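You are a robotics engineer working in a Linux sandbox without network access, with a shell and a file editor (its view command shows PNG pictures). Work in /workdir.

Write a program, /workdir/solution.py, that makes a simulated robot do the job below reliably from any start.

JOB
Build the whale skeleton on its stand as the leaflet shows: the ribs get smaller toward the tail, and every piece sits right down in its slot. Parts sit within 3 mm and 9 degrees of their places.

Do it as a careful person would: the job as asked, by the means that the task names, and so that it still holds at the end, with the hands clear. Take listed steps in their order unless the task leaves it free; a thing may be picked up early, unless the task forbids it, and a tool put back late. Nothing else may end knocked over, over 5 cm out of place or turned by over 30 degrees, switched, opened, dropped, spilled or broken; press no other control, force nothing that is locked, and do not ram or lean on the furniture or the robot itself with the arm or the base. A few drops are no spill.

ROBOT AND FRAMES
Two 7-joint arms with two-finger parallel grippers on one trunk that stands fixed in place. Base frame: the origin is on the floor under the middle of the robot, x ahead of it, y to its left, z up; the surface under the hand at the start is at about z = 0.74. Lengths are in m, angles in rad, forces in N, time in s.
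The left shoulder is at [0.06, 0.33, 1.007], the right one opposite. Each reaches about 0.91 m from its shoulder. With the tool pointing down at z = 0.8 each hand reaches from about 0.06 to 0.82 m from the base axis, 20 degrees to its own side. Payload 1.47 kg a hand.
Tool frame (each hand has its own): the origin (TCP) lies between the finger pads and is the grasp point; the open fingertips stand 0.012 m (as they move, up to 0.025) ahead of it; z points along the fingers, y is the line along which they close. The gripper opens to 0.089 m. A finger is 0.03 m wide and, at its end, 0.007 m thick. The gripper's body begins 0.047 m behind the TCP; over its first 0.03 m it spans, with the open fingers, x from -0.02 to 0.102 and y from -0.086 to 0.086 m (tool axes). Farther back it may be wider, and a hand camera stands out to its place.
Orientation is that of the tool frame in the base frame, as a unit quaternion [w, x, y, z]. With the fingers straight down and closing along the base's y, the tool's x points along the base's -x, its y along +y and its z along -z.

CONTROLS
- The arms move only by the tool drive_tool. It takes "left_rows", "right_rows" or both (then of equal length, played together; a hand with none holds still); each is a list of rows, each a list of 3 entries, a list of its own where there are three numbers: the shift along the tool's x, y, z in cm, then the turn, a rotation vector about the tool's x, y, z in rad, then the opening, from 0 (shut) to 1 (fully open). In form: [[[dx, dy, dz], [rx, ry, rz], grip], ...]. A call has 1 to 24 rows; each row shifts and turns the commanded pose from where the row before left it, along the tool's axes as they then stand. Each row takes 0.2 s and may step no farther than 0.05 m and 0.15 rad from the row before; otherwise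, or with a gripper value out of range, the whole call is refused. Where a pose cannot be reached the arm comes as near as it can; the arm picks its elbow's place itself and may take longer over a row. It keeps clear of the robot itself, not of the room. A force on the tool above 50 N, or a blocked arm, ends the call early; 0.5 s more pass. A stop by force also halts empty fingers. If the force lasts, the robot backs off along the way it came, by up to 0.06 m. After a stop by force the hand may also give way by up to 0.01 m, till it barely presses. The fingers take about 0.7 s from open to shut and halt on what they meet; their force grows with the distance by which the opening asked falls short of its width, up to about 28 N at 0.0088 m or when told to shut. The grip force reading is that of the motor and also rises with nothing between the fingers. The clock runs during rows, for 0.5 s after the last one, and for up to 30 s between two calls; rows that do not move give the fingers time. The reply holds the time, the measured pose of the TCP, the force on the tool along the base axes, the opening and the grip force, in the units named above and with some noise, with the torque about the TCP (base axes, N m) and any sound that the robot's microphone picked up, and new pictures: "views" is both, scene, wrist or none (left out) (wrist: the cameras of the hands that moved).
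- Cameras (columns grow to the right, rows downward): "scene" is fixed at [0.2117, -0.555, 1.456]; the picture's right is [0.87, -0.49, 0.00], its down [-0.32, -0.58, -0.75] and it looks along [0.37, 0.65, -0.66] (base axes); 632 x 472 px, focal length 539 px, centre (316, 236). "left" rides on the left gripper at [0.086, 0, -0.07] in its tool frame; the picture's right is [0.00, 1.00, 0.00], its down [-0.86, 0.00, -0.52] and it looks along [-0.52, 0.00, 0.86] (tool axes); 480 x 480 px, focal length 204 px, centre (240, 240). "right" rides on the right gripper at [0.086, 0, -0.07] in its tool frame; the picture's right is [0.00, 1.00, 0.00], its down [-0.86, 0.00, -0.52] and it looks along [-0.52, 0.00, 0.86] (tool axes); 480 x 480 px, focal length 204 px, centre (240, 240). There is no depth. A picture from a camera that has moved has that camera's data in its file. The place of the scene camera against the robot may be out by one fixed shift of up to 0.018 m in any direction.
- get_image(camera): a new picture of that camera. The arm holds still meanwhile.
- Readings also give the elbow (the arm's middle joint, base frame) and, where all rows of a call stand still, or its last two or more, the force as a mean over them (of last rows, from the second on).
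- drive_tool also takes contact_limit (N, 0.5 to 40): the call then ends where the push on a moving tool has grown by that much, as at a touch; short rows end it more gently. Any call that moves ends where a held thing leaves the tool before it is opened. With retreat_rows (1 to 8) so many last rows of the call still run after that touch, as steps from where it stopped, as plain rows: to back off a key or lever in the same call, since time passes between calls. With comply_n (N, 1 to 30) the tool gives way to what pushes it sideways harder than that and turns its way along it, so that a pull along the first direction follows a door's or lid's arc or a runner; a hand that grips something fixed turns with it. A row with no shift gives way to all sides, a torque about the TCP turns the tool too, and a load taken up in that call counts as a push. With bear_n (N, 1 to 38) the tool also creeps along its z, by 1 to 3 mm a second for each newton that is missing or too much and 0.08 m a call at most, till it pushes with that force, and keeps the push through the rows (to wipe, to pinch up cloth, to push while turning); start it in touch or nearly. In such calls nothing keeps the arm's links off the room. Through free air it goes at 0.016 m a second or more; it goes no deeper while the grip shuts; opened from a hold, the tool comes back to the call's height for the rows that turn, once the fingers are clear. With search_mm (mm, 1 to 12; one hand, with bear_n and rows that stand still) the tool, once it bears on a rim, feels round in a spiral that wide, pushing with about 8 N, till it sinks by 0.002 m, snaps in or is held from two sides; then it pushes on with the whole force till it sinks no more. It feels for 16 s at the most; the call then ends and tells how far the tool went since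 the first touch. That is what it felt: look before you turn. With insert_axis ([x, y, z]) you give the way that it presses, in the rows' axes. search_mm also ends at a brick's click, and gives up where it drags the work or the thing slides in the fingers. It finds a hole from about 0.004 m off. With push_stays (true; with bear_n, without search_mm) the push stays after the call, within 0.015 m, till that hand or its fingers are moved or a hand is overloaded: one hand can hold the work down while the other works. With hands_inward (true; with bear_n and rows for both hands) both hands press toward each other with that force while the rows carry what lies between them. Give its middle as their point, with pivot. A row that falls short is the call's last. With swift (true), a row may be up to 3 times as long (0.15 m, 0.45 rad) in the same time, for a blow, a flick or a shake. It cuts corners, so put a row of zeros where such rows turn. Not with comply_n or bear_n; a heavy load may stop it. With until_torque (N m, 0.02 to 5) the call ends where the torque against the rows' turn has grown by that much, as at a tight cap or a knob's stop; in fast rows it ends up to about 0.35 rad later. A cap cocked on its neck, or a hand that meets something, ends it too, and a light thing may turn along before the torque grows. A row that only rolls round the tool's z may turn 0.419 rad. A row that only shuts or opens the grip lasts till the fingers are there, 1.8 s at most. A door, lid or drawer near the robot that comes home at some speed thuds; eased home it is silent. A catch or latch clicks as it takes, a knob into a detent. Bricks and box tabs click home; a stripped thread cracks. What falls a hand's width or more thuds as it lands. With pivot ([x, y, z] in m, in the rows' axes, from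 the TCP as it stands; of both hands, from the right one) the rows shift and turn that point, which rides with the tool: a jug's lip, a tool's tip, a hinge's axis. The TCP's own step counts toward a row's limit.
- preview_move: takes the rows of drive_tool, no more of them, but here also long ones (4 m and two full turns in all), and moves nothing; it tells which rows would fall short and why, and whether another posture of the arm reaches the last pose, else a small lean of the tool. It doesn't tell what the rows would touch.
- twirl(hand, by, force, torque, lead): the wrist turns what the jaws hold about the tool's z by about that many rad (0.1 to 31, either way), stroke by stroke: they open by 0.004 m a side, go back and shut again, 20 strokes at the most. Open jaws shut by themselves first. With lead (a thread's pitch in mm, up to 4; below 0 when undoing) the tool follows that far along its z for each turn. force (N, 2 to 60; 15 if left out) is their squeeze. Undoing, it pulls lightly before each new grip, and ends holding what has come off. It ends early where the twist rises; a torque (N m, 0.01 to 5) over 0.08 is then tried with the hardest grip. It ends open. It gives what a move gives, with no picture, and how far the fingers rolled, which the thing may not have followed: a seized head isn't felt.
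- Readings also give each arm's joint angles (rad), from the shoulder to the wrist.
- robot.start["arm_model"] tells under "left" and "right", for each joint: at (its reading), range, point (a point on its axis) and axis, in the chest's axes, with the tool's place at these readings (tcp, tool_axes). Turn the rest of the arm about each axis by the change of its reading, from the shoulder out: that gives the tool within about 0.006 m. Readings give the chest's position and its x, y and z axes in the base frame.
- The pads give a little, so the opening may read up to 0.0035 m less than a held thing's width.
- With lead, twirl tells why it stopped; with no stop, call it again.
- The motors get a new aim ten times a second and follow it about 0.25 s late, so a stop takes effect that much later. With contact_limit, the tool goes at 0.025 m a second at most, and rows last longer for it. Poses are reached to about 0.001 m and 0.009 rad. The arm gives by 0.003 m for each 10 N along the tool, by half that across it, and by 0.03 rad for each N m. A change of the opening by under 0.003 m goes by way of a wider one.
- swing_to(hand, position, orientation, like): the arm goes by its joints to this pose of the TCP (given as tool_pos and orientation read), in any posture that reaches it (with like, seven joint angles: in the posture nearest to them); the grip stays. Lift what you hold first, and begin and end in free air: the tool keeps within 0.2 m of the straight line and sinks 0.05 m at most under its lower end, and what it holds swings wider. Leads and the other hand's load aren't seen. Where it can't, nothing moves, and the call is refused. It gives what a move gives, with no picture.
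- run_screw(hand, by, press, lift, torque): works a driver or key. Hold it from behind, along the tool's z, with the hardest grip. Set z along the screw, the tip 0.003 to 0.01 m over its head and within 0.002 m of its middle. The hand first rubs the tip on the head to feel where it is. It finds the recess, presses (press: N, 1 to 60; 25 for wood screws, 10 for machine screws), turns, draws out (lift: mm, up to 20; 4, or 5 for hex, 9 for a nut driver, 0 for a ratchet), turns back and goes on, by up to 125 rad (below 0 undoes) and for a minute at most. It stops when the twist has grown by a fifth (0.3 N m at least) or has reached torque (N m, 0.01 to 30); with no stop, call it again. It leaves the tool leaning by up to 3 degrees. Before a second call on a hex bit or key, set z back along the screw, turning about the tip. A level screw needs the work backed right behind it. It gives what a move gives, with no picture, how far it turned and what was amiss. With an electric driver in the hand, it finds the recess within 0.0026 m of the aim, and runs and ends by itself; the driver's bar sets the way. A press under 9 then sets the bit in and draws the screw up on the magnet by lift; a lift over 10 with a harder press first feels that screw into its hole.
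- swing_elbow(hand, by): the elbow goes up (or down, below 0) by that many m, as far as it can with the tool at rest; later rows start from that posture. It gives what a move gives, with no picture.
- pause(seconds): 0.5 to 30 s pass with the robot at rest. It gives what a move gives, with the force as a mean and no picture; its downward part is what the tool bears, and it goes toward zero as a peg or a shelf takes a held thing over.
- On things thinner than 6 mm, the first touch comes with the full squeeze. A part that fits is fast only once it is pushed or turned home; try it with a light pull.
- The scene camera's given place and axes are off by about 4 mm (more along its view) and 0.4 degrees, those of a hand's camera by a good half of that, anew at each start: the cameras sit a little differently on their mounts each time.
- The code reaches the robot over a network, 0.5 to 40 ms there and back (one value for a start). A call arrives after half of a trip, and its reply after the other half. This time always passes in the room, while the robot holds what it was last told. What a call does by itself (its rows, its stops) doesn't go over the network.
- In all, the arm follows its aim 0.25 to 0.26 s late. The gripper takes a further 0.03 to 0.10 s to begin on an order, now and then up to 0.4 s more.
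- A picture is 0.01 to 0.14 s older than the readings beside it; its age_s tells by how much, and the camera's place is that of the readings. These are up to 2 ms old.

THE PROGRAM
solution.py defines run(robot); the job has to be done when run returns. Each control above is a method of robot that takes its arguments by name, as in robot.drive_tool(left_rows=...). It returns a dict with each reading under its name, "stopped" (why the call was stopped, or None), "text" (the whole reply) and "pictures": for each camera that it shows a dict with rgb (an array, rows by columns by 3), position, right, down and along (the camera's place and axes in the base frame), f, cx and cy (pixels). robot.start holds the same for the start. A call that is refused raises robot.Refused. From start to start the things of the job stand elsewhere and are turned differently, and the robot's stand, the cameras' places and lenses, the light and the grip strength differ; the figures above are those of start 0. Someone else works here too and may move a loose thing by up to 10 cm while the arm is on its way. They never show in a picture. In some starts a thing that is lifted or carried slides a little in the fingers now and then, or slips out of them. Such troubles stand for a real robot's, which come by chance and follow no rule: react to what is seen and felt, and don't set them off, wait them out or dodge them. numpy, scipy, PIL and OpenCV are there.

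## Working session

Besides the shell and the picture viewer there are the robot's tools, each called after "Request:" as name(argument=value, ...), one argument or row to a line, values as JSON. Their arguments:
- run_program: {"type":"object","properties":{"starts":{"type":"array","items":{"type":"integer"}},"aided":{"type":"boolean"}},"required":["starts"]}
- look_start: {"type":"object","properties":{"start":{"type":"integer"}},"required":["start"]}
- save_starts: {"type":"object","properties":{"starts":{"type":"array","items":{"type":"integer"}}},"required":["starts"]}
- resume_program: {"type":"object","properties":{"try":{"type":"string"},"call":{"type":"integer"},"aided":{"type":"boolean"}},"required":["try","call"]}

Start 0 reads:
t: 0.0
left_tool_pos: [0.4475, 0.4338, 1.0149]
left_orientation: [0.0, 0.0, 1.0, 0.0]
left_force: [-0.6, -0.1, -1.0]
left_wrist_torque: [-0.01, 0.02, 0.0]
left_gripper_width: 0.0888
left_gripper_force: 0.2
left_joint angles: [-1.087, -0.354, 0.723, 2.164, 0.243, 1.258, 2.669]
left_elbow: [0.0597, 0.259, 1.2939]
right_tool_pos: [0.4621, -0.0259, 1.1011]
right_orientation: [0.0, 0.0, 1.0, 0.0]
right_force: [-0.6, -0.3, 0.4]
right_wrist_torque: [0.01, -0.04, -0.02]
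right_gripper_width: 0.0887
right_gripper_force: 0.1
right_joint angles: [0.426, 0.101, 0.239, 1.539, -0.024, 1.504, -2.477]
right_elbow: [0.1271, -0.2855, 1.2928]
chest position: [0.0001, 0.0, 1.007]
chest axes: [[1.0, 0.0, 0.0], [0.0, 1.0, 0.0], [0.0, 0.0, 1.0]]
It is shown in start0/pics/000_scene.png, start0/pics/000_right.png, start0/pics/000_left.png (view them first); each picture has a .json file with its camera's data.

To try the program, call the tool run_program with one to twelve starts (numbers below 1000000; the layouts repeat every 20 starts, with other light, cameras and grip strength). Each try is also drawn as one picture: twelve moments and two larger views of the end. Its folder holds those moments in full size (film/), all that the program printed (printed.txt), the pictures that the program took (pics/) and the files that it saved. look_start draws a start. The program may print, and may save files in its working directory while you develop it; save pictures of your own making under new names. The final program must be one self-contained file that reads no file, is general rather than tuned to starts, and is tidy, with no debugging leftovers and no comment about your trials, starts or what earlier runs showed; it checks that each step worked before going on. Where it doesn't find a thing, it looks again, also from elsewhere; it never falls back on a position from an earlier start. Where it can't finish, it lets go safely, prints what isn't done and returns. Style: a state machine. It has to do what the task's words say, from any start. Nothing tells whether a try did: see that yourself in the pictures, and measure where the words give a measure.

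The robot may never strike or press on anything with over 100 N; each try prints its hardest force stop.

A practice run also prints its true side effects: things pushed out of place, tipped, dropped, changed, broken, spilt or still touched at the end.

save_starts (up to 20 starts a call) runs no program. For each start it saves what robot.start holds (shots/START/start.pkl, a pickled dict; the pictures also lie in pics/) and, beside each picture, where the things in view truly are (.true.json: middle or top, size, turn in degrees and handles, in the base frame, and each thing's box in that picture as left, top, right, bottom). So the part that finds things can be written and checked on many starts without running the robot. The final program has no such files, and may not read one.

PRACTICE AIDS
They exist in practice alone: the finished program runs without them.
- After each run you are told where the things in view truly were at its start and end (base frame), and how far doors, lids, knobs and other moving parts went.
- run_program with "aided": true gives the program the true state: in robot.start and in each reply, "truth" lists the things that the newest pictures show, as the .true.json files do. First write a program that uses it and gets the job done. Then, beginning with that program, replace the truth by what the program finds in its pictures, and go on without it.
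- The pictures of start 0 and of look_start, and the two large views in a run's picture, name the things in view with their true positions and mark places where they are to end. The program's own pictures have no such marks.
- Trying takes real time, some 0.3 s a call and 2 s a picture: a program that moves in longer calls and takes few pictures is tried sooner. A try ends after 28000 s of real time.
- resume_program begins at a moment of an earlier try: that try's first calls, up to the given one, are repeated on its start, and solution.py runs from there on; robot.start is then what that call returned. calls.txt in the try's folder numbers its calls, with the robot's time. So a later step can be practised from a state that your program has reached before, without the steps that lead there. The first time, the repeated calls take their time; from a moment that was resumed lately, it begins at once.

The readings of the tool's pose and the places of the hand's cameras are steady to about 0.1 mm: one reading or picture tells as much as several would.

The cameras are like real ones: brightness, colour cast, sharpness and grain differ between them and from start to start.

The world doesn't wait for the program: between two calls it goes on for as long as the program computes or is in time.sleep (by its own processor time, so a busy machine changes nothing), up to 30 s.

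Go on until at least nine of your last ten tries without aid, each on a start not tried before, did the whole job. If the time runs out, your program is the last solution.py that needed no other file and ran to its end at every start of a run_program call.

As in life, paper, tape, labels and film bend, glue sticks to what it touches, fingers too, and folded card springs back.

```bash
cd /workdir; ls -laR . | head -50; cat start0/pics/*.json; nproc; python3 -V
```

```text
.:
total 16
drwxr-xr-x  4 agent agent 4096 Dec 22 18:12 .
drwxr-xr-x 22 root  root  4096 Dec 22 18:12 ..
drwxr-xr-x  2 agent agent 4096 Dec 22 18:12 pics
drwxr-xr-x  3 agent agent 4096 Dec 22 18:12 start0

./pics:
total 8
drwxr-xr-x 2 agent agent 4096 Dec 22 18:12 .
drwxr-xr-x 4 agent agent 4096 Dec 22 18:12 ..

./start0:
total 12
drwxr-xr-x 3 agent agent 4096 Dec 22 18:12 .
drwxr-xr-x 4 agent agent 4096 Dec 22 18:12 ..
drwxr-xr-x 2 agent agent 4096 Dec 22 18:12 pics

./start0/pics:
total 984
drwxr-xr-x 2 agent agent   4096 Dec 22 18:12 .
drwxr-xr-x 3 agent agent   4096 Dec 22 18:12 ..
-rw-r--r-- 1 agent agent    193 Jan  1  1970 000_left.json
-rw-r--r-- 1 agent agent 281103 Jan  1  1970 000_left.png
-rw-r--r-- 1 agent agent    197 Jan  1  1970 000_right.json
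-rw-r--r-- 1 agent agent 285952 Jan  1  1970 000_right.png
-rw-r--r-- 1 agent agent    196 Jan  1  1970 000_scene.json
-rw-r--r-- 1 agent agent 416534 Jan  1  1970 000_scene.png
{"position": [0.36, 0.4325, 1.086], "right": [-0.0009, 1.0, 0.0019], "down": [0.8569, -0.0002, 0.5155], "along": [0.5155, 0.0021, -0.8569], "f": 204.4, "cx": 240.0, "cy": 240.0, "age_s": 0.033}{"position": [0.3765, -0.0265, 1.1709], "right": [-0.0007, 1.0, 0.0018], "down": [0.8569, -0.0004, 0.5155], "along": [0.5155, 0.0019, -0.8569], "f": 204.4, "cx": 240.0, "cy": 240.0, "age_s": 0.034}{"position": [0.2117, -0.555, 1.456], "right": [0.872, -0.4896, 0.0], "down": [-0.3242, -0.5774, -0.7493], "along": [0.3669, 0.6534, -0.6622], "f": 539.4, "cx": 316.0, "cy": 236.0, "age_s": 0.025}2
Python 3.13.15
```

View /workdir/start0/pics/000_scene.png

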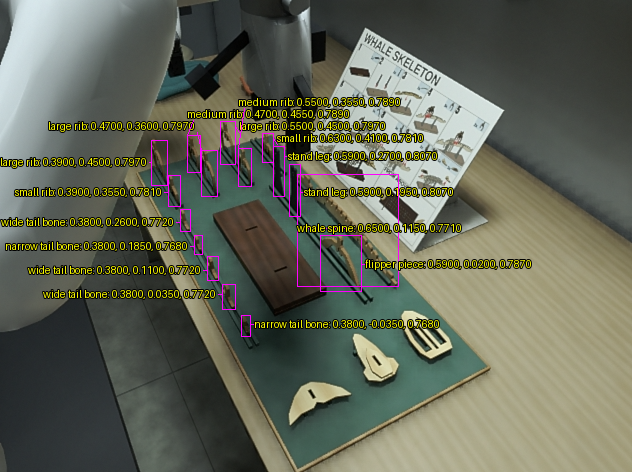

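View /workdir/start0/pics/000_right.png

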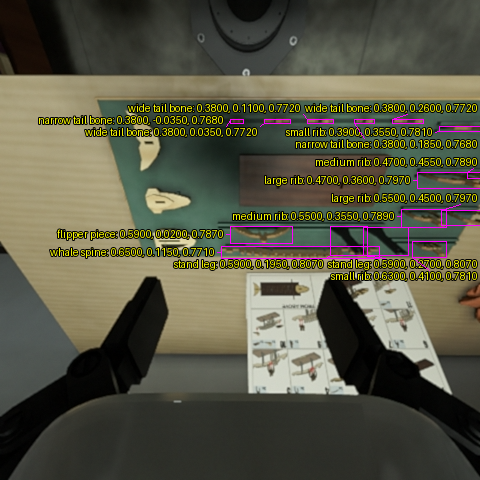

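View /workdir/start0/pics/000_left.png

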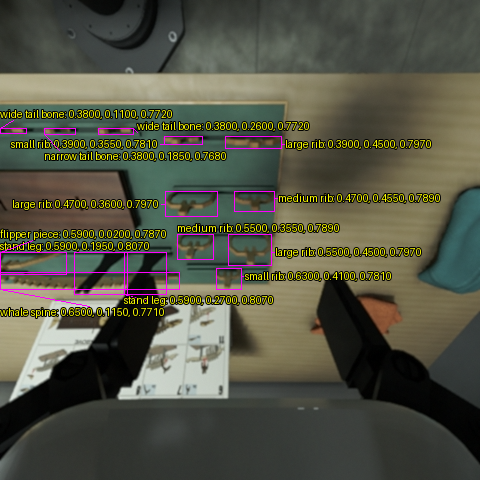

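Request:
save_starts(
  starts=[0,1,2,3,4,5,6,7,8,9,10,11,12,13,14,15,16,17,18,19],
)

```text
shots/0: start.pkl, pics/000_scene.true.json, pics/000_right.true.json, pics/000_left.true.json
shots/1: start.pkl, pics/000_scene.true.json, pics/000_right.true.json, pics/000_left.true.json
shots/2: start.pkl, pics/000_scene.true.json, pics/000_right.true.json, pics/000_left.true.json
shots/3: start.pkl, pics/000_scene.true.json, pics/000_right.true.json, pics/000_left.true.json
shots/4: start.pkl, pics/000_scene.true.json, pics/000_right.true.json, pics/000_left.true.json
shots/5: start.pkl, pics/000_scene.true.json, pics/000_right.true.json, pics/000_left.true.json
shots/6: start.pkl, pics/000_scene.true.json, pics/000_right.true.json, pics/000_left.true.json
shots/7: start.pkl, pics/000_scene.true.json, pics/000_right.true.json, pics/000_left.true.json
shots/8: start.pkl, pics/000_scene.true.json, pics/000_right.true.json, pics/000_left.true.json
shots/9: start.pkl, pics/000_scene.true.json, pics/000_right.true.json, pics/000_left.true.json
shots/10: start.pkl, pics/000_scene.true.json, pics/000_right.true.json, pics/000_left.true.json
shots/11: start.pkl, pics/000_scene.true.json, pics/000_right.true.json, pics/000_left.true.json
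shots/12: start.pkl, pics/000_scene.true.json, pics/000_right.true.json, pics/000_left.true.json
shots/13: start.pkl, pics/000_scene.true.json, pics/000_right.true.json, pics/000_left.true.json
shots/14: start.pkl, pics/000_scene.true.json, pics/000_right.true.json, pics/000_left.true.json
shots/15: start.pkl, pics/000_scene.true.json, pics/000_right.true.json, pics/000_left.true.json
shots/16: start.pkl, pics/000_scene.true.json, pics/000_right.true.json, pics/000_left.true.json
shots/17: start.pkl, pics/000_scene.true.json, pics/000_right.true.json, pics/000_left.true.json
shots/18: start.pkl, pics/000_scene.true.json, pics/000_right.true.json, pics/000_left.true.json
shots/19: start.pkl, pics/000_scene.true.json, pics/000_right.true.json, pics/000_left.true.json
```

Request:
look_start(
  start=1,
)

```text
t: 0.0
left_tool_pos: [0.4125, 0.2098, 1.0541]
left_orientation: [0.0, 0.0, 1.0, 0.0]
left_force: [0.5, -0.2, -0.5]
left_wrist_torque: [0.0, -0.02, 0.03]
left_gripper_width: 0.0887
left_gripper_force: 0.0
left_joint angles: [0.658, -0.377, -0.274, 2.15, -0.101, 1.358, -2.716]
left_elbow: [0.0203, 0.3812, 1.2994]
right_tool_pos: [0.4395, -0.1449, 1.0075]
right_orientation: [0.0, 0.0, 1.0, 0.0]
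right_force: [0.6, 0.9, 0.6]
right_wrist_torque: [0.01, 0.01, 0.02]
right_gripper_width: 0.0887
right_gripper_force: 0.0
right_joint angles: [1.456, -0.309, -0.897, 2.112, -0.255, 1.236, -2.475]
right_elbow: [0.0938, -0.3924, 1.2946]
chest position: [-0.0, 0.0002, 1.0071]
chest axes: [[1.0, 0.0004, 0.0], [-0.0004, 1.0, 0.0], [0.0, 0.0, 1.0]]
pictures: runs/002_start1/pics/000_scene.png, runs/002_start1/pics/000_right.png, runs/002_start1/pics/000_left.png
```

```bash
cd /workdir; ls -R shots/0 runs; python3 - <<'E'
import json,pickle
for c in ['scene']:
    print(open(f'shots/0/pics/000_{c}.true.json').read())
s=pickle.load(open('shots/0/start.pkl','rb'))
for k,v in s.items():
    if k=='pictures':
        for c,p in v.items(): print(c,{a:(b if a!='rgb' else b.shape) for a,b in p.items()})
    else: print(k,v)
E
```

```text
runs:
002_start1

runs/002_start1:
pics

runs/002_start1/pics:
000_left.json
000_left.png
000_right.json
000_right.png
000_scene.json
000_scene.png

shots/0:
pics
start.pkl

shots/0/pics:
000_left.json
000_left.png
000_left.true.json
000_right.json
000_right.png
000_right.true.json
000_scene.json
000_scene.png
000_scene.true.json
{"time_s": 0.0, "things": [{"name": "stand leg", "centre": [0.59, 0.27, 0.807], "size": [0.04, 0.005, 0.115], "yaw": -90.0, "tilt": 0, "foot_top_z": [0.749, 0.864], "box": [273, 146, 284, 196]}, {"name": "stand leg", "centre": [0.59, 0.195, 0.807], "size": [0.04, 0.005, 0.115], "yaw": -90.0, "tilt": 0, "foot_top_z": [0.749, 0.864], "box": [289, 164, 300, 216]}, {"name": "whale spine", "centre": [0.65, 0.115, 0.771], "size": [0.38, 0.005, 0.045], "yaw": -90.0, "tilt": 0, "foot_top_z": [0.749, 0.794], "box": [297, 174, 398, 286]}, {"name": "flipper piece", "centre": [0.59, 0.02, 0.787], "size": [0.148, 0.005, 0.076], "yaw": -90.0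, "tilt": 0, "foot_top_z": [0.749, 0.825], "box": [320, 235, 361, 291]}, {"name": "large rib", "centre": [0.39, 0.45, 0.797], "size": [0.074, 0.005, 0.096], "yaw": -90.0, "tilt": 0, "foot_top_z": [0.749, 0.845], "box": [151, 140, 167, 185]}, {"name": "large rib", "centre": [0.47, 0.36, 0.797], "size": [0.074, 0.005, 0.096], "yaw": -90.0, "tilt": 0, "foot_top_z": [0.749, 0.845], "box": [201, 150, 217, 196]}, {"name": "large rib", "centre": [0.55, 0.45, 0.797], "size": [0.074, 0.005, 0.096], "yaw": -90.0, "tilt": 0, "foot_top_z": [0.749, 0.845], "box": [220, 121, 235, 164]}, {"name": "medium rib", "centre": [0.47, 0.455, 0.789], "size": [0.062, 0.005, 0.08], "yaw": -90.0, "tilt": 0, "foot_top_z": [0.749, 0.829], "box": [187, 135, 200, 172]}, {"name": "medium rib", "centre": [0.55, 0.355, 0.789], "size": [0.062, 0.005, 0.08], "yaw": -90.0, "tilt": 0, "foot_top_z": [0.749, 0.829], "box": [238, 148, 251, 186]}, {"name": "small rib", "centre": [0.39, 0.355, 0.781], "size": [0.05, 0.005, 0.064], "yaw": -90.0, "tilt": 0, "foot_top_z": [0.749, 0.813], "box": [168, 175, 180, 206]}, {"name": "small rib", "centre": [0.63, 0.41, 0.781], "size": [0.05, 0.005, 0.064], "yaw": -90.0, "tilt": 0, "foot_top_z": [0.749, 0.813], "box": [262, 133, 273, 162]}, {"name": "wide tail bone", "centre": [0.38, 0.26, 0.772], "size": [0.044, 0.005, 0.046], "yaw": -90.0, "tilt": 0, "foot_top_z": [0.749, 0.795], "box": [180, 209, 190, 231]}, {"name": "wide tail bone", "centre": [0.38, 0.11, 0.772], "size": [0.044, 0.005, 0.046], "yaw": -90.0, "tilt": 0, "foot_top_z": [0.749, 0.795], "box": [207, 256, 218, 280]}, {"name": "wide tail bone", "centre": [0.38, 0.035, 0.772], "size": [0.044, 0.005, 0.046], "yaw": -90.0, "tilt": 0, "foot_top_z": [0.749, 0.795], "box": [222, 284, 235, 309]}, {"name": "narrow tail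 bone", "centre": [0.38, 0.185, 0.768], "size": [0.024, 0.005, 0.038], "yaw": -90.0, "tilt": 0, "foot_top_z": [0.749, 0.787], "box": [194, 235, 202, 254]}, {"name": "narrow tail bone", "centre": [0.38, -0.035, 0.768], "size": [0.024, 0.005, 0.038], "yaw": -90.0, "tilt": 0, "foot_top_z": [0.749, 0.787], "box": [241, 315, 250, 336]}]}
stopped None
text t: 0.0
left_tool_pos: [0.4475, 0.4338, 1.0149]
left_orientation: [0.0, 0.0, 1.0, 0.0]
left_force: [-0.6, -0.1, -1.0]
left_wrist_torque: [-0.01, 0.02, 0.0]
left_gripper_width: 0.0888
left_gripper_force: 0.2
left_joint angles: [-1.087, -0.354, 0.723, 2.164, 0.243, 1.258, 2.669]
left_elbow: [0.0597, 0.259, 1.2939]
right_tool_pos: [0.4621, -0.0259, 1.1011]
right_orientation: [0.0, 0.0, 1.0, 0.0]
right_force: [-0.6, -0.3, 0.4]
right_wrist_torque: [0.01, -0.04, -0.02]
right_gripper_width: 0.0887
right_gripper_force: 0.1
right_joint angles: [0.426, 0.101, 0.239, 1.539, -0.024, 1.504, -2.477]
right_elbow: [0.1271, -0.2855, 1.2928]
chest position: [0.0001, 0.0, 1.007]
chest axes: [[1.0, 0.0, 0.0], [0.0, 1.0, 0.0], [0.0, 0.0, 1.0]]
t 0.0
left_tool_pos [0.4475, 0.4338, 1.0149]
left_orientation [0.0, 0.0, 1.0, 0.0]
left_force [-0.6, -0.1, -1.0]
left_wrist_torque [-0.01, 0.02, 0.0]
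left_gripper_width 0.0888
left_gripper_force 0.2
left_joint angles [-1.087, -0.354, 0.723, 2.164, 0.243, 1.258, 2.669]
left_elbow [0.0597, 0.259, 1.2939]
right_tool_pos [0.4621, -0.0259, 1.1011]
right_orientation [0.0, 0.0, 1.0, 0.0]
right_force [-0.6, -0.3, 0.4]
right_wrist_torque [0.01, -0.04, -0.02]
right_gripper_width 0.0887
right_gripper_force 0.1
right_joint angles [0.426, 0.101, 0.239, 1.539, -0.024, 1.504, -2.477]
right_elbow [0.1271, -0.2855, 1.2928]
chest position [0.0001, 0.0, 1.007]
chest axes [[1.0, 0.0, 0.0], [0.0, 1.0, 0.0], [0.0, 0.0, 1.0]]
scene {'position': array([ 0.2117, -0.555 ,  1.456 ]), 'right': array([ 0.872 , -0.4896,  0.    ]), 'down': array([-0.3242, -0.5774, -0.7493]), 'along': array([ 0.3669,  0.6534, -0.6622]), 'f': 539.4, 'cx': 316.0, 'cy': 236.0, 'age_s': 0.025, 'rgb': (472, 632, 3)}
right {'position': array([ 0.3765, -0.0265,  1.1709]), 'right': array([-7.0e-04,  1.0e+00,  1.8e-03]), 'down': array([ 8.569e-01, -4.000e-04,  5.155e-01]), 'along': array([ 0.5155,  0.0019, -0.8569]), 'f': 204.4, 'cx': 240.0, 'cy': 240.0, 'age_s': 0.034, 'rgb': (480, 480, 3)}
left {'position': array([0.36  , 0.4325, 1.086 ]), 'right': array([-9.0e-04,  1.0e+00,  1.9e-03]), 'down': array([ 8.569e-01, -2.000e-04,  5.155e-01]), 'along': array([ 0.5155,  0.0021, -0.8569]), 'f': 204.4, 'cx': 240.0, 'cy': 240.0, 'age_s': 0.033, 'rgb': (480, 480, 3)}
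arm_model {'left': {'at': [-1.08751, -0.35413, 0.72204, 2.16334, 0.2433, 1.25768, 2.66808], 'range': [[-3.05433, 3.05433], [-2.02458, 2.05949], [-3.05433, 3.05433], [-0.05236, 3.15905], [-3.05433, 3.05433], [-1.65806, 3.10669], [-3.05433, 3.05433]], 'point': [[0.06, 0.33, 0.0], [0.06, 0.33, 0.0], [0.0128, 0.24, 0.2748], [0.0607, 0.2566, 0.2885], [0.3798, 0.3992, 0.2546], [0.3798, 0.3992, 0.2546], [0.4475, 0.4338, 0.1576]], 'axis': [[0.0, 0.0, -1.0], [-0.8855, 0.4647, 0.0], [0.1611, 0.307, -0.938], [-0.3765, 0.8976, 0.2291], [-0.8467, -0.4338, 0.308], [-0.456, 0.89, 0.0], [-0.0001, 0.0, 1.0]], 'slides': [False, False, False, False, False, False, False], 'tcp': [0.4475, 0.4338, 0.0078], 'tool_axes': [[-1.0, 0.0001, -0.0001], [0.0001, 1.0, 0.0], [0.0001, 0.0, -1.0]]}, 'right': {'at': [0.42551, 0.1014, 0.23876, 1.53851, -0.02409, 1.50447, -2.4768], 'range': [[-3.05433, 3.05433], [-2.02458, 2.05949], [-3.05433, 3.05433], [-0.05236, 3.15905], [-3.05433, 3.05433], [-1.65806, 3.10669], [-3.05433, 3.05433]], 'point': [[0.06, -0.33, 0.0], [0.06, -0.33, 0.0], [0.087, -0.3178, 0.2915], [0.1281, -0.2855, 0.2863], [0.4022, -0.073, 0.341], [0.4022, -0.073, 0.341], [0.4621, -0.0261, 0.244]], 'axis': [[0.0, 0.0, 1.0], [-0.4128, 0.9108, 0.0], [0.0921, 0.0418, 0.9949], [-0.6154, 0.7878, 0.0239], [0.7853, 0.6155, -0.0662], [-0.6169, 0.7871, 0.0], [0.0001, 0.0, -1.0]], 'slides': [False, False, False, False, False, False, False], 'tcp': [0.4621, -0.0261, 0.0942], 'tool_axes': [[-1.0, 0.0001, -0.0001], [0.0001, 1.0, 0.0], [0.0001, 0.0, -1.0]]}}
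```

View /workdir/runs/002_start1/pics/000_scene.png

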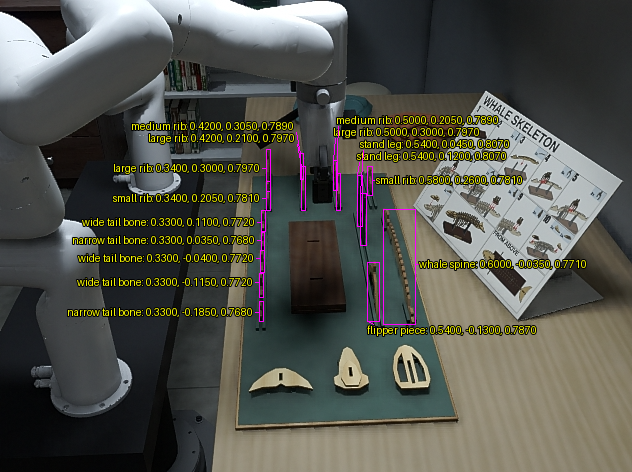

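```bash
cd /workdir; mkdir -p tmp; python3 - <<'E'
import json,pickle,numpy as np
from PIL import Image
ims=[]
for i in range(20):
    s=pickle.load(open(f'shots/{i}/start.pkl','rb'))
    p=s['pictures'] if 'pictures' in s else None
    sc=p['scene']
    ims.append(sc['rgb'])
    print(i,s['left_tool_pos'],s['right_tool_pos'],sc['position'],sc['along'],sc['f'],p['left']['f'],p['right']['f'])
    th={}
    for c in ['scene','left','right']:
        for t in json.load(open(f'shots/{i}/pics/000_{c}.true.json'))['things']:
            th[(t['name'],tuple(t['centre']))]=t
    print('   ',[(k[0],k[1],th[k]['yaw']) for k in th if k[0] in('whale spine','flipper piece','stand leg')], set(k[0] for k in th))
for j in range(0,20,6):
    sub=ims[j:j+6]
    while len(sub)<6: sub.append(np.zeros_like(ims[0]))
    Image.fromarray(np.vstack([np.hstack(sub[:3]),np.hstack(sub[3:])])).save(f'tmp/sc{j}.png')
E
```

```text
0 [0.4475, 0.4338, 1.0149] [0.4621, -0.0259, 1.1011] [ 0.2117 -0.555   1.456 ] [ 0.3669  0.6534 -0.6622] 539.4 204.4 204.4
    [('stand leg', (0.59, 0.27, 0.807), -90.0), ('stand leg', (0.59, 0.195, 0.807), -90.0), ('whale spine', (0.65, 0.115, 0.771), -90.0), ('flipper piece', (0.59, 0.02, 0.787), -90.0)] {'stand leg', 'wide tail bone', 'flipper piece', 'narrow tail bone', 'small rib', 'whale spine', 'large rib', 'medium rib'}
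1 [0.4125, 0.2098, 1.0541] [0.4395, -0.1449, 1.0075] [ 0.3746 -1.073   1.539 ] [ 0.0472  0.8237 -0.5651] 648.4 204.4 204.4
    [('stand leg', (0.54, 0.12, 0.807), -90.0), ('stand leg', (0.54, 0.045, 0.807), -90.0), ('whale spine', (0.6, -0.035, 0.771), -90.0), ('flipper piece', (0.54, -0.13, 0.787), -90.0)] {'stand leg', 'wide tail bone', 'flipper piece', 'narrow tail bone', 'small rib', 'whale spine', 'large rib', 'medium rib'}
2 [0.425, 0.1829, 1.017] [0.4463, -0.1231, 1.0483] [0.0999 0.6964 1.3919] [ 0.391  -0.7209 -0.5722] 638.3 204.4 204.4
    [('stand leg', (0.59, 0.12, 0.807), -90.0), ('stand leg', (0.59, 0.045, 0.807), -90.0), ('whale spine', (0.65, -0.035, 0.771), -90.0), ('flipper piece', (0.59, -0.13, 0.787), -90.0)] {'stand leg', 'wide tail bone', 'flipper piece', 'narrow tail bone', 'small rib', 'whale spine', 'large rib', 'medium rib'}
3 [0.3682, 0.2808, 1.0943] [0.4575, -0.0699, 1.0083] [-0.0563  0.975   2.1801] [ 0.3619 -0.5023 -0.7853] 648.4 204.4 204.4
    [('stand leg', (0.69, 0.27, 0.807), -90.0), ('stand leg', (0.69, 0.195, 0.807), -90.0), ('whale spine', (0.75, 0.115, 0.771), -90.0), ('flipper piece', (0.69, 0.02, 0.787), -90.0)] {'stand leg', 'wide tail bone', 'flipper piece', 'narrow tail bone', 'small rib', 'whale spine', 'large rib', 'medium rib'}
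4 [0.3848, 0.257, 1.0942] [0.3869, -0.0623, 1.0854] [0.4313 0.701  1.5389] [ 0.0322 -0.6597 -0.7509] 597.9 204.4 204.4
    [('stand leg', (0.64, 0.17, 0.807), -90.0), ('stand leg', (0.64, 0.095, 0.807), -90.0), ('whale spine', (0.7, 0.015, 0.771), -90.0), ('flipper piece', (0.64, -0.08, 0.787), -90.0)] {'stand leg', 'wide tail bone', 'flipper piece', 'narrow tail bone', 'small rib', 'whale spine', 'large rib', 'medium rib'}
5 [0.308, 0.6446, 1.1001] [0.4486, -0.1139, 1.0129] [ 0.2562 -1.2038  1.9837] [ 0.1546  0.7297 -0.6661] 648.4 204.4 204.4
    [('stand leg', (0.64, 0.17, 0.807), -90.0), ('stand leg', (0.64, 0.095, 0.807), -90.0), ('whale spine', (0.7, 0.015, 0.771), -90.0), ('flipper piece', (0.64, -0.08, 0.787), -90.0)] {'stand leg', 'wide tail bone', 'flipper piece', 'narrow tail bone', 'small rib', 'whale spine', 'large rib', 'medium rib'}
6 [0.4574, 0.449, 1.0095] [0.3907, -0.0245, 1.0918] [ 0.094  -0.7055  1.2303] [ 0.368   0.8199 -0.4386] 582.3 204.4 204.4
    [('stand leg', (0.49, 0.22, 0.807), -90.0), ('stand leg', (0.49, 0.145, 0.807), -90.0), ('whale spine', (0.55, 0.065, 0.771), -90.0), ('flipper piece', (0.49, -0.03, 0.787), -90.0)] {'stand leg', 'wide tail bone', 'flipper piece', 'narrow tail bone', 'small rib', 'whale spine', 'large rib', 'medium rib'}
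7 [0.3652, 0.1414, 1.0933] [0.4098, -0.2153, 1.0339] [ 0.2638 -0.1463  1.7948] [ 0.0589  0.1423 -0.9881] 466.1 204.4 204.4
    [('stand leg', (0.49, 0.07, 0.807), -90.0), ('stand leg', (0.49, -0.005, 0.807), -90.0), ('whale spine', (0.55, -0.085, 0.771), -90.0), ('flipper piece', (0.49, -0.18, 0.787), -90.0)] {'stand leg', 'wide tail bone', 'flipper piece', 'narrow tail bone', 'small rib', 'whale spine', 'large rib', 'medium rib'}
8 [0.3918, 0.2464, 1.0935] [0.4557, -0.0792, 1.0484] [ 0.1402 -0.2027  2.1009] [ 0.2339  0.2204 -0.947 ] 648.4 204.4 204.4
    [('stand leg', (0.59, 0.17, 0.807), -90.0), ('stand leg', (0.59, 0.095, 0.807), -90.0), ('whale spine', (0.65, 0.015, 0.771), -90.0), ('flipper piece', (0.59, -0.08, 0.787), -90.0)] {'stand leg', 'wide tail bone', 'flipper piece', 'narrow tail bone', 'small rib', 'whale spine', 'large rib', 'medium rib'}
9 [0.398, 0.2358, 1.0502] [0.4261, -0.1802, 1.018] [0.248  0.6662 1.4979] [ 0.2109 -0.6714 -0.7104] 647.1 204.4 204.4
    [('stand leg', (0.59, 0.12, 0.807), -90.0), ('stand leg', (0.59, 0.045, 0.807), -90.0), ('whale spine', (0.65, -0.035, 0.771), -90.0), ('flipper piece', (0.59, -0.13, 0.787), -90.0)] {'stand leg', 'wide tail bone', 'flipper piece', 'narrow tail bone', 'small rib', 'whale spine', 'large rib', 'medium rib'}
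10 [0.4618, 0.3009, 1.0137] [0.3833, -0.0792, 1.091] [0.1798 1.0468 1.6718] [ 0.2239 -0.7216 -0.6551] 648.4 204.4 204.4
    [('stand leg', (0.59, 0.22, 0.807), -90.0), ('stand leg', (0.59, 0.145, 0.807), -90.0), ('whale spine', (0.65, 0.065, 0.771), -90.0), ('flipper piece', (0.59, -0.03, 0.787), -90.0)] {'stand leg', 'wide tail bone', 'flipper piece', 'narrow tail bone', 'small rib', 'whale spine', 'large rib', 'medium rib'}
11 [0.47, 0.3034, 1.0424] [0.4334, -0.1625, 1.0516] [0.0043 0.4124 1.6089] [ 0.3785 -0.4022 -0.8336] 519.4 204.4 204.4
    [('stand leg', (0.54, 0.12, 0.807), -90.0), ('stand leg', (0.54, 0.045, 0.807), -90.0), ('whale spine', (0.6, -0.035, 0.771), -90.0), ('flipper piece', (0.54, -0.13, 0.787), -90.0)] {'stand leg', 'wide tail bone', 'flipper piece', 'narrow tail bone', 'small rib', 'whale spine', 'large rib', 'medium rib'}
12 [0.4188, 0.3481, 1.0171] [0.3902, -0.0356, 1.0695] [0.2317 1.4054 1.8961] [ 0.1642 -0.7669 -0.6204] 648.4 204.4 204.4
    [('stand leg', (0.64, 0.22, 0.807), -90.0), ('stand leg', (0.64, 0.145, 0.807), -90.0), ('whale spine', (0.7, 0.065, 0.771), -90.0), ('flipper piece', (0.64, -0.03, 0.787), -90.0)] {'stand leg', 'wide tail bone', 'flipper piece', 'narrow tail bone', 'small rib', 'whale spine', 'large rib', 'medium rib'}
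13 [0.3843, 0.2576, 1.1004] [0.5588, -0.0142, 0.9949] [0.1272 0.6821 1.533 ] [ 0.3302 -0.5617 -0.7586] 644.4 204.4 204.4
    [('stand leg', (0.54, 0.22, 0.807), -90.0), ('stand leg', (0.54, 0.145, 0.807), -90.0), ('whale spine', (0.6, 0.065, 0.771), -90.0), ('flipper piece', (0.54, -0.03, 0.787), -90.0)] {'stand leg', 'wide tail bone', 'flipper piece', 'narrow tail bone', 'small rib', 'whale spine', 'large rib', 'medium rib'}
14 [0.3918, 0.2467, 1.0509] [0.3761, -0.1096, 1.0942] [ 0.2975 -0.6834  1.4359] [ 0.1426  0.7466 -0.6498] 531.0 204.4 204.4
    [('stand leg', (0.59, 0.17, 0.807), -90.0), ('stand leg', (0.59, 0.095, 0.807), -90.0), ('whale spine', (0.65, 0.015, 0.771), -90.0), ('flipper piece', (0.59, -0.08, 0.787), -90.0)] {'stand leg', 'wide tail bone', 'flipper piece', 'narrow tail bone', 'small rib', 'whale spine', 'large rib', 'medium rib'}
15 [0.3509, 0.3018, 1.0985] [0.3858, -0.0685, 1.0553] [ 0.2987 -0.6246  1.4337] [ 0.1897  0.732  -0.6544] 521.4 204.4 204.4
    [('stand leg', (0.59, 0.22, 0.807), -90.0), ('stand leg', (0.59, 0.145, 0.807), -90.0), ('whale spine', (0.65, 0.065, 0.771), -90.0), ('flipper piece', (0.59, -0.03, 0.787), -90.0)] {'stand leg', 'wide tail bone', 'flipper piece', 'narrow tail bone', 'small rib', 'whale spine', 'large rib', 'medium rib'}
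16 [0.4193, 0.1959, 1.0877] [0.4352, -0.1576, 0.9923] [0.2395 0.7112 1.3587] [ 0.2833 -0.7527 -0.5944] 616.9 204.4 204.4
    [('stand leg', (0.64, 0.12, 0.807), -90.0), ('stand leg', (0.64, 0.045, 0.807), -90.0), ('whale spine', (0.7, -0.035, 0.771), -90.0), ('flipper piece', (0.64, -0.13, 0.787), -90.0)] {'stand leg', 'wide tail bone', 'flipper piece', 'narrow tail bone', 'small rib', 'whale spine', 'large rib', 'medium rib'}
17 [0.3832, 0.3355, 1.0999] [0.4591, -0.0586, 1.0144] [0.2434 0.8442 1.4566] [ 0.2941 -0.6797 -0.6719] 648.4 204.4 204.4
    [('stand leg', (0.54, 0.22, 0.807), -90.0), ('stand leg', (0.54, 0.145, 0.807), -90.0), ('whale spine', (0.6, 0.065, 0.771), -90.0), ('flipper piece', (0.54, -0.03, 0.787), -90.0)] {'stand leg', 'wide tail bone', 'flipper piece', 'narrow tail bone', 'small rib', 'whale spine', 'large rib', 'medium rib'}
18 [0.4744, 0.2458, 1.0122] [0.3777, -0.1037, 1.0758] [ 0.3182 -0.7546  1.4423] [ 0.2105  0.7445 -0.6335] 559.4 204.4 204.4
    [('stand leg', (0.64, 0.12, 0.807), -90.0), ('stand leg', (0.64, 0.045, 0.807), -90.0), ('whale spine', (0.7, -0.035, 0.771), -90.0), ('flipper piece', (0.64, -0.13, 0.787), -90.0)] {'stand leg', 'wide tail bone', 'flipper piece', 'narrow tail bone', 'small rib', 'whale spine', 'large rib', 'medium rib'}
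19 [0.4295, 0.1725, 0.999] [0.3561, -0.163, 1.0929] [ 0.1503 -0.7685  1.4087] [ 0.3423  0.7076 -0.6182] 525.4 204.4 204.4
    [('stand leg', (0.54, 0.07, 0.807), -90.0), ('stand leg', (0.54, -0.005, 0.807), -90.0), ('whale spine', (0.6, -0.085, 0.771), -90.0), ('flipper piece', (0.54, -0.18, 0.787), -90.0)] {'stand leg', 'wide tail bone', 'flipper piece', 'narrow tail bone', 'small rib', 'whale spine', 'large rib', 'medium rib'}
```

View /workdir/tmp/sc0.png

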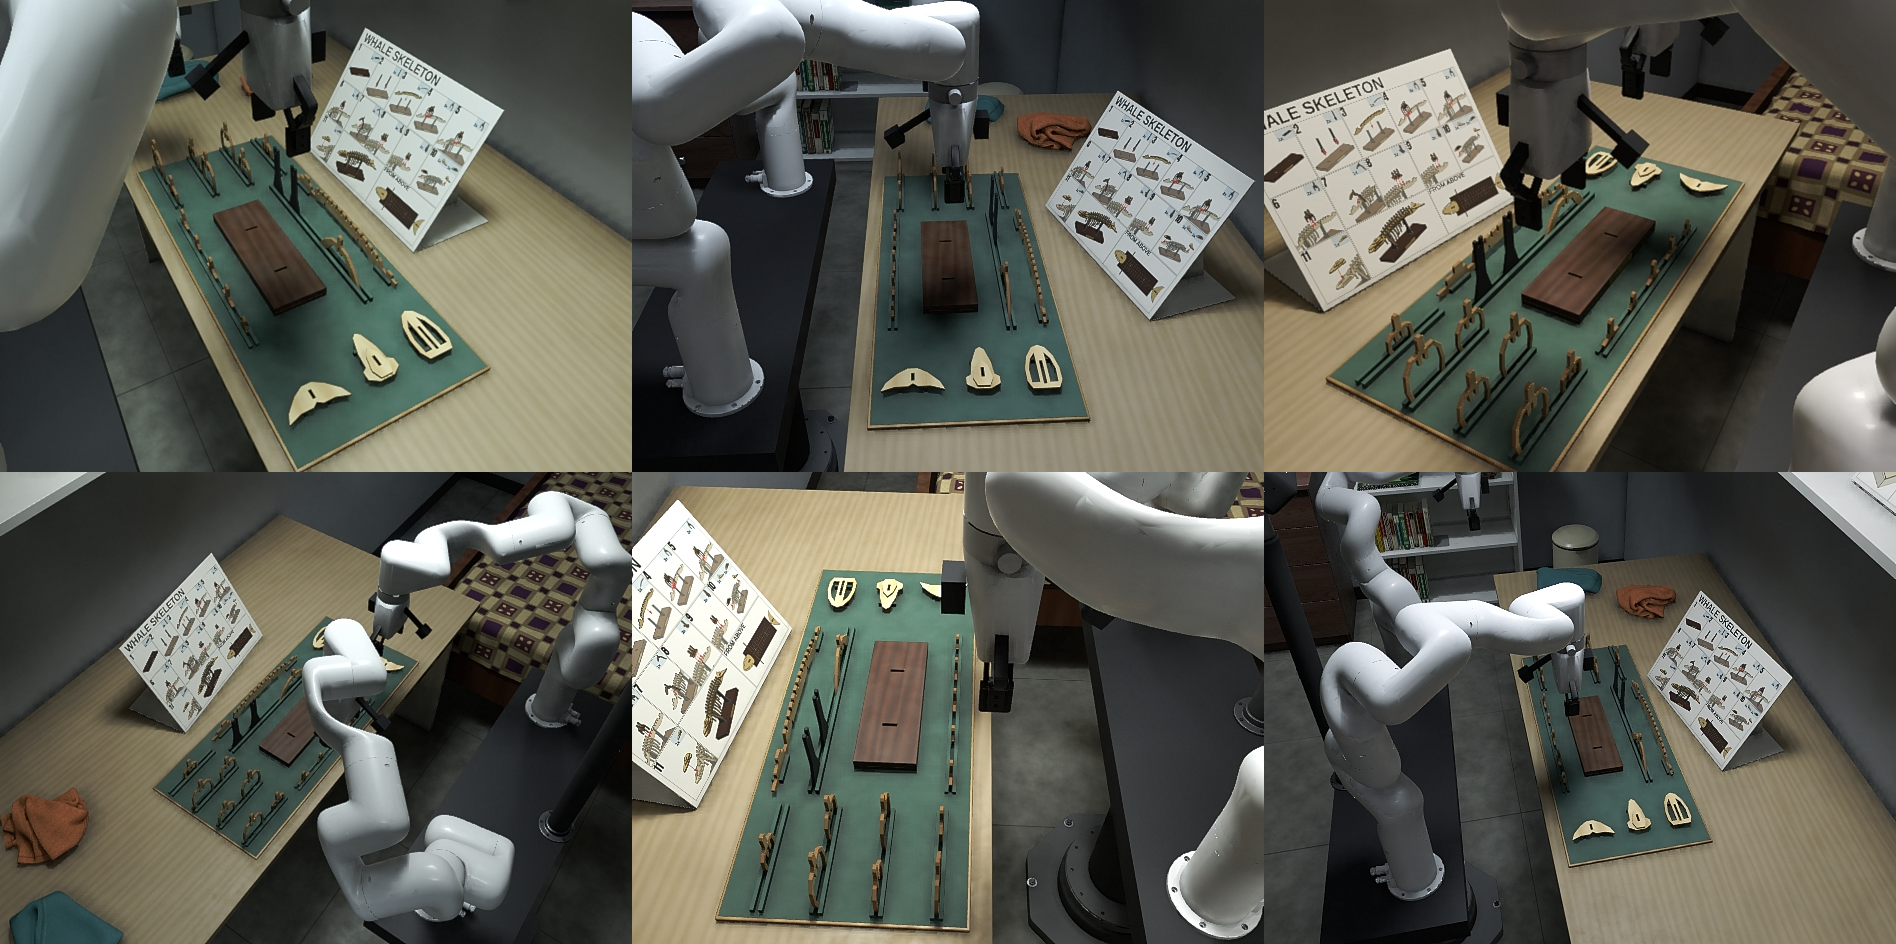

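```bash
cd /workdir; python3 - <<'E'
import json,pickle,numpy as np
for i in range(20):
    th={}
    n=[]
    for c in ['scene','left','right']:
        T=json.load(open(f'shots/{i}/pics/000_{c}.true.json'))['things']
        n.append(len(T))
        for t in T:
            th[(t['name'],tuple(t['centre']))]=t
    sp=[k[1] for k in th if k[0]=='whale spine'][0]
    print(i,n,sp,' '.join(f"{k[0][:3]}{k[0].split()[1][0]}({(k[1][0]-sp[0])*1000:.0f},{(k[1][1]-sp[1])*1000:.0f},{k[1][2]*1000:.0f},{th[k]['yaw']:.0f})" for k in th))
E
```

```text
0 [16, 16, 16] (0.65, 0.115, 0.771) stal(-60,155,807,-90) stal(-60,80,807,-90) whas(0,0,771,-90) flip(-60,-95,787,-90) larr(-260,335,797,-90) larr(-180,245,797,-90) larr(-100,335,797,-90) medr(-180,340,789,-90) medr(-100,240,789,-90) smar(-260,240,781,-90) smar(-20,295,781,-90) widt(-270,145,772,-90) widt(-270,-5,772,-90) widt(-270,-80,772,-90) nart(-270,70,768,-90) nart(-270,-150,768,-90)
1 [16, 16, 16] (0.6, -0.035, 0.771) stal(-60,155,807,-90) stal(-60,80,807,-90) whas(0,0,771,-90) flip(-60,-95,787,-90) larr(-260,335,797,-90) larr(-180,245,797,-90) larr(-100,335,797,-90) medr(-180,340,789,-90) medr(-100,240,789,-90) smar(-260,240,781,-90) smar(-20,295,781,-90) widt(-270,145,772,-90) widt(-270,-5,772,-90) widt(-270,-80,772,-90) nart(-270,70,768,-90) nart(-270,-150,768,-90)
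2 [16, 16, 16] (0.65, -0.035, 0.771) stal(-60,155,807,-90) stal(-60,80,807,-90) whas(0,0,771,-90) flip(-60,-95,787,-90) larr(-260,335,797,-90) larr(-180,245,797,-90) larr(-100,335,797,-90) medr(-180,340,789,-90) medr(-100,240,789,-90) smar(-260,240,781,-90) smar(-20,295,781,-90) widt(-270,145,772,-90) widt(-270,-5,772,-90) widt(-270,-80,772,-90) nart(-270,70,768,-90) nart(-270,-150,768,-90)
3 [16, 16, 16] (0.75, 0.115, 0.771) stal(-60,155,807,-90) stal(-60,80,807,-90) whas(0,0,771,-90) flip(-60,-95,787,-90) larr(-260,335,797,-90) larr(-180,245,797,-90) larr(-100,335,797,-90) medr(-180,340,789,-90) medr(-100,240,789,-90) smar(-260,240,781,-90) smar(-20,295,781,-90) widt(-270,145,772,-90) widt(-270,-5,772,-90) widt(-270,-80,772,-90) nart(-270,70,768,-90) nart(-270,-150,768,-90)
4 [16, 16, 16] (0.7, 0.015, 0.771) stal(-60,155,807,-90) stal(-60,80,807,-90) whas(0,0,771,-90) flip(-60,-95,787,-90) larr(-260,335,797,-90) larr(-180,245,797,-90) larr(-100,335,797,-90) medr(-180,340,789,-90) medr(-100,240,789,-90) smar(-260,240,781,-90) smar(-20,295,781,-90) widt(-270,145,772,-90) widt(-270,-5,772,-90) widt(-270,-80,772,-90) nart(-270,70,768,-90) nart(-270,-150,768,-90)
5 [16, 16, 16] (0.7, 0.015, 0.771) stal(-60,155,807,-90) stal(-60,80,807,-90) whas(0,0,771,-90) flip(-60,-95,787,-90) larr(-260,335,797,-90) larr(-180,245,797,-90) larr(-100,335,797,-90) medr(-180,340,789,-90) medr(-100,240,789,-90) smar(-260,240,781,-90) smar(-20,295,781,-90) widt(-270,145,772,-90) widt(-270,-5,772,-90) widt(-270,-80,772,-90) nart(-270,70,768,-90) nart(-270,-150,768,-90)
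6 [16, 16, 16] (0.55, 0.065, 0.771) stal(-60,155,807,-90) stal(-60,80,807,-90) whas(0,0,771,-90) flip(-60,-95,787,-90) larr(-260,335,797,-90) larr(-180,245,797,-90) larr(-100,335,797,-90) medr(-180,340,789,-90) medr(-100,240,789,-90) smar(-260,240,781,-90) smar(-20,295,781,-90) widt(-270,145,772,-90) widt(-270,-5,772,-90) widt(-270,-80,772,-90) nart(-270,70,768,-90) nart(-270,-150,768,-90)
7 [16, 16, 16] (0.55, -0.085, 0.771) stal(-60,155,807,-90) stal(-60,80,807,-90) whas(0,0,771,-90) flip(-60,-95,787,-90) larr(-260,335,797,-90) larr(-180,245,797,-90) larr(-100,335,797,-90) medr(-180,340,789,-90) medr(-100,240,789,-90) smar(-260,240,781,-90) smar(-20,295,781,-90) widt(-270,145,772,-90) widt(-270,-5,772,-90) widt(-270,-80,772,-90) nart(-270,70,768,-90) nart(-270,-150,768,-90)
8 [16, 16, 16] (0.65, 0.015, 0.771) stal(-60,155,807,-90) stal(-60,80,807,-90) whas(0,0,771,-90) flip(-60,-95,787,-90) larr(-260,335,797,-90) larr(-180,245,797,-90) larr(-100,335,797,-90) medr(-180,340,789,-90) medr(-100,240,789,-90) smar(-260,240,781,-90) smar(-20,295,781,-90) widt(-270,145,772,-90) widt(-270,-5,772,-90) widt(-270,-80,772,-90) nart(-270,70,768,-90) nart(-270,-150,768,-90)
9 [16, 16, 16] (0.65, -0.035, 0.771) stal(-60,155,807,-90) stal(-60,80,807,-90) whas(0,0,771,-90) flip(-60,-95,787,-90) larr(-260,335,797,-90) larr(-180,245,797,-90) larr(-100,335,797,-90) medr(-180,340,789,-90) medr(-100,240,789,-90) smar(-260,240,781,-90) smar(-20,295,781,-90) widt(-270,145,772,-90) widt(-270,-5,772,-90) widt(-270,-80,772,-90) nart(-270,70,768,-90) nart(-270,-150,768,-90)
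10 [16, 16, 16] (0.65, 0.065, 0.771) stal(-60,155,807,-90) stal(-60,80,807,-90) whas(0,0,771,-90) flip(-60,-95,787,-90) larr(-260,335,797,-90) larr(-180,245,797,-90) larr(-100,335,797,-90) medr(-180,340,789,-90) medr(-100,240,789,-90) smar(-260,240,781,-90) smar(-20,295,781,-90) widt(-270,145,772,-90) widt(-270,-5,772,-90) widt(-270,-80,772,-90) nart(-270,70,768,-90) nart(-270,-150,768,-90)
11 [16, 16, 16] (0.6, -0.035, 0.771) stal(-60,155,807,-90) stal(-60,80,807,-90) whas(0,0,771,-90) flip(-60,-95,787,-90) larr(-260,335,797,-90) larr(-180,245,797,-90) larr(-100,335,797,-90) medr(-180,340,789,-90) medr(-100,240,789,-90) smar(-260,240,781,-90) smar(-20,295,781,-90) widt(-270,145,772,-90) widt(-270,-5,772,-90) widt(-270,-80,772,-90) nart(-270,70,768,-90) nart(-270,-150,768,-90)
12 [16, 16, 16] (0.7, 0.065, 0.771) stal(-60,155,807,-90) stal(-60,80,807,-90) whas(0,0,771,-90) flip(-60,-95,787,-90) larr(-260,335,797,-90) larr(-180,245,797,-90) larr(-100,335,797,-90) medr(-180,340,789,-90) medr(-100,240,789,-90) smar(-260,240,781,-90) smar(-20,295,781,-90) widt(-270,145,772,-90) widt(-270,-5,772,-90) widt(-270,-80,772,-90) nart(-270,70,768,-90) nart(-270,-150,768,-90)
13 [16, 16, 16] (0.6, 0.065, 0.771) stal(-60,155,807,-90) stal(-60,80,807,-90) whas(0,0,771,-90) flip(-60,-95,787,-90) larr(-260,335,797,-90) larr(-180,245,797,-90) larr(-100,335,797,-90) medr(-180,340,789,-90) medr(-100,240,789,-90) smar(-260,240,781,-90) smar(-20,295,781,-90) widt(-270,145,772,-90) widt(-270,-5,772,-90) widt(-270,-80,772,-90) nart(-270,70,768,-90) nart(-270,-150,768,-90)
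14 [16, 16, 16] (0.65, 0.015, 0.771) stal(-60,155,807,-90) stal(-60,80,807,-90) whas(0,0,771,-90) flip(-60,-95,787,-90) larr(-260,335,797,-90) larr(-180,245,797,-90) larr(-100,335,797,-90) medr(-180,340,789,-90) medr(-100,240,789,-90) smar(-260,240,781,-90) smar(-20,295,781,-90) widt(-270,145,772,-90) widt(-270,-5,772,-90) widt(-270,-80,772,-90) nart(-270,70,768,-90) nart(-270,-150,768,-90)
15 [16, 16, 16] (0.65, 0.065, 0.771) stal(-60,155,807,-90) stal(-60,80,807,-90) whas(0,0,771,-90) flip(-60,-95,787,-90) larr(-260,335,797,-90) larr(-180,245,797,-90) larr(-100,335,797,-90) medr(-180,340,789,-90) medr(-100,240,789,-90) smar(-260,240,781,-90) smar(-20,295,781,-90) widt(-270,145,772,-90) widt(-270,-5,772,-90) widt(-270,-80,772,-90) nart(-270,70,768,-90) nart(-270,-150,768,-90)
16 [16, 16, 16] (0.7, -0.035, 0.771) stal(-60,155,807,-90) stal(-60,80,807,-90) whas(0,0,771,-90) flip(-60,-95,787,-90) larr(-260,335,797,-90) larr(-180,245,797,-90) larr(-100,335,797,-90) medr(-180,340,789,-90) medr(-100,240,789,-90) smar(-260,240,781,-90) smar(-20,295,781,-90) widt(-270,145,772,-90) widt(-270,-5,772,-90) widt(-270,-80,772,-90) nart(-270,70,768,-90) nart(-270,-150,768,-90)
17 [16, 16, 16] (0.6, 0.065, 0.771) stal(-60,155,807,-90) stal(-60,80,807,-90) whas(0,0,771,-90) flip(-60,-95,787,-90) larr(-260,335,797,-90) larr(-180,245,797,-90) larr(-100,335,797,-90) medr(-180,340,789,-90) medr(-100,240,789,-90) smar(-260,240,781,-90) smar(-20,295,781,-90) widt(-270,145,772,-90) widt(-270,-5,772,-90) widt(-270,-80,772,-90) nart(-270,70,768,-90) nart(-270,-150,768,-90)
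18 [16, 16, 16] (0.7, -0.035, 0.771) stal(-60,155,807,-90) stal(-60,80,807,-90) whas(0,0,771,-90) flip(-60,-95,787,-90) larr(-260,335,797,-90) larr(-180,245,797,-90) larr(-100,335,797,-90) medr(-180,340,789,-90) medr(-100,240,789,-90) smar(-260,240,781,-90) smar(-20,295,781,-90) widt(-270,145,772,-90) widt(-270,-5,772,-90) widt(-270,-80,772,-90) nart(-270,70,768,-90) nart(-270,-150,768,-90)
19 [16, 16, 16] (0.6, -0.085, 0.771) stal(-60,155,807,-90) stal(-60,80,807,-90) whas(0,0,771,-90) flip(-60,-95,787,-90) larr(-260,335,797,-90) larr(-180,245,797,-90) larr(-100,335,797,-90) medr(-180,340,789,-90) medr(-100,240,789,-90) smar(-260,240,781,-90) smar(-20,295,781,-90) widt(-270,145,772,-90) widt(-270,-5,772,-90) widt(-270,-80,772,-90) nart(-270,70,768,-90) nart(-270,-150,768,-90)
```

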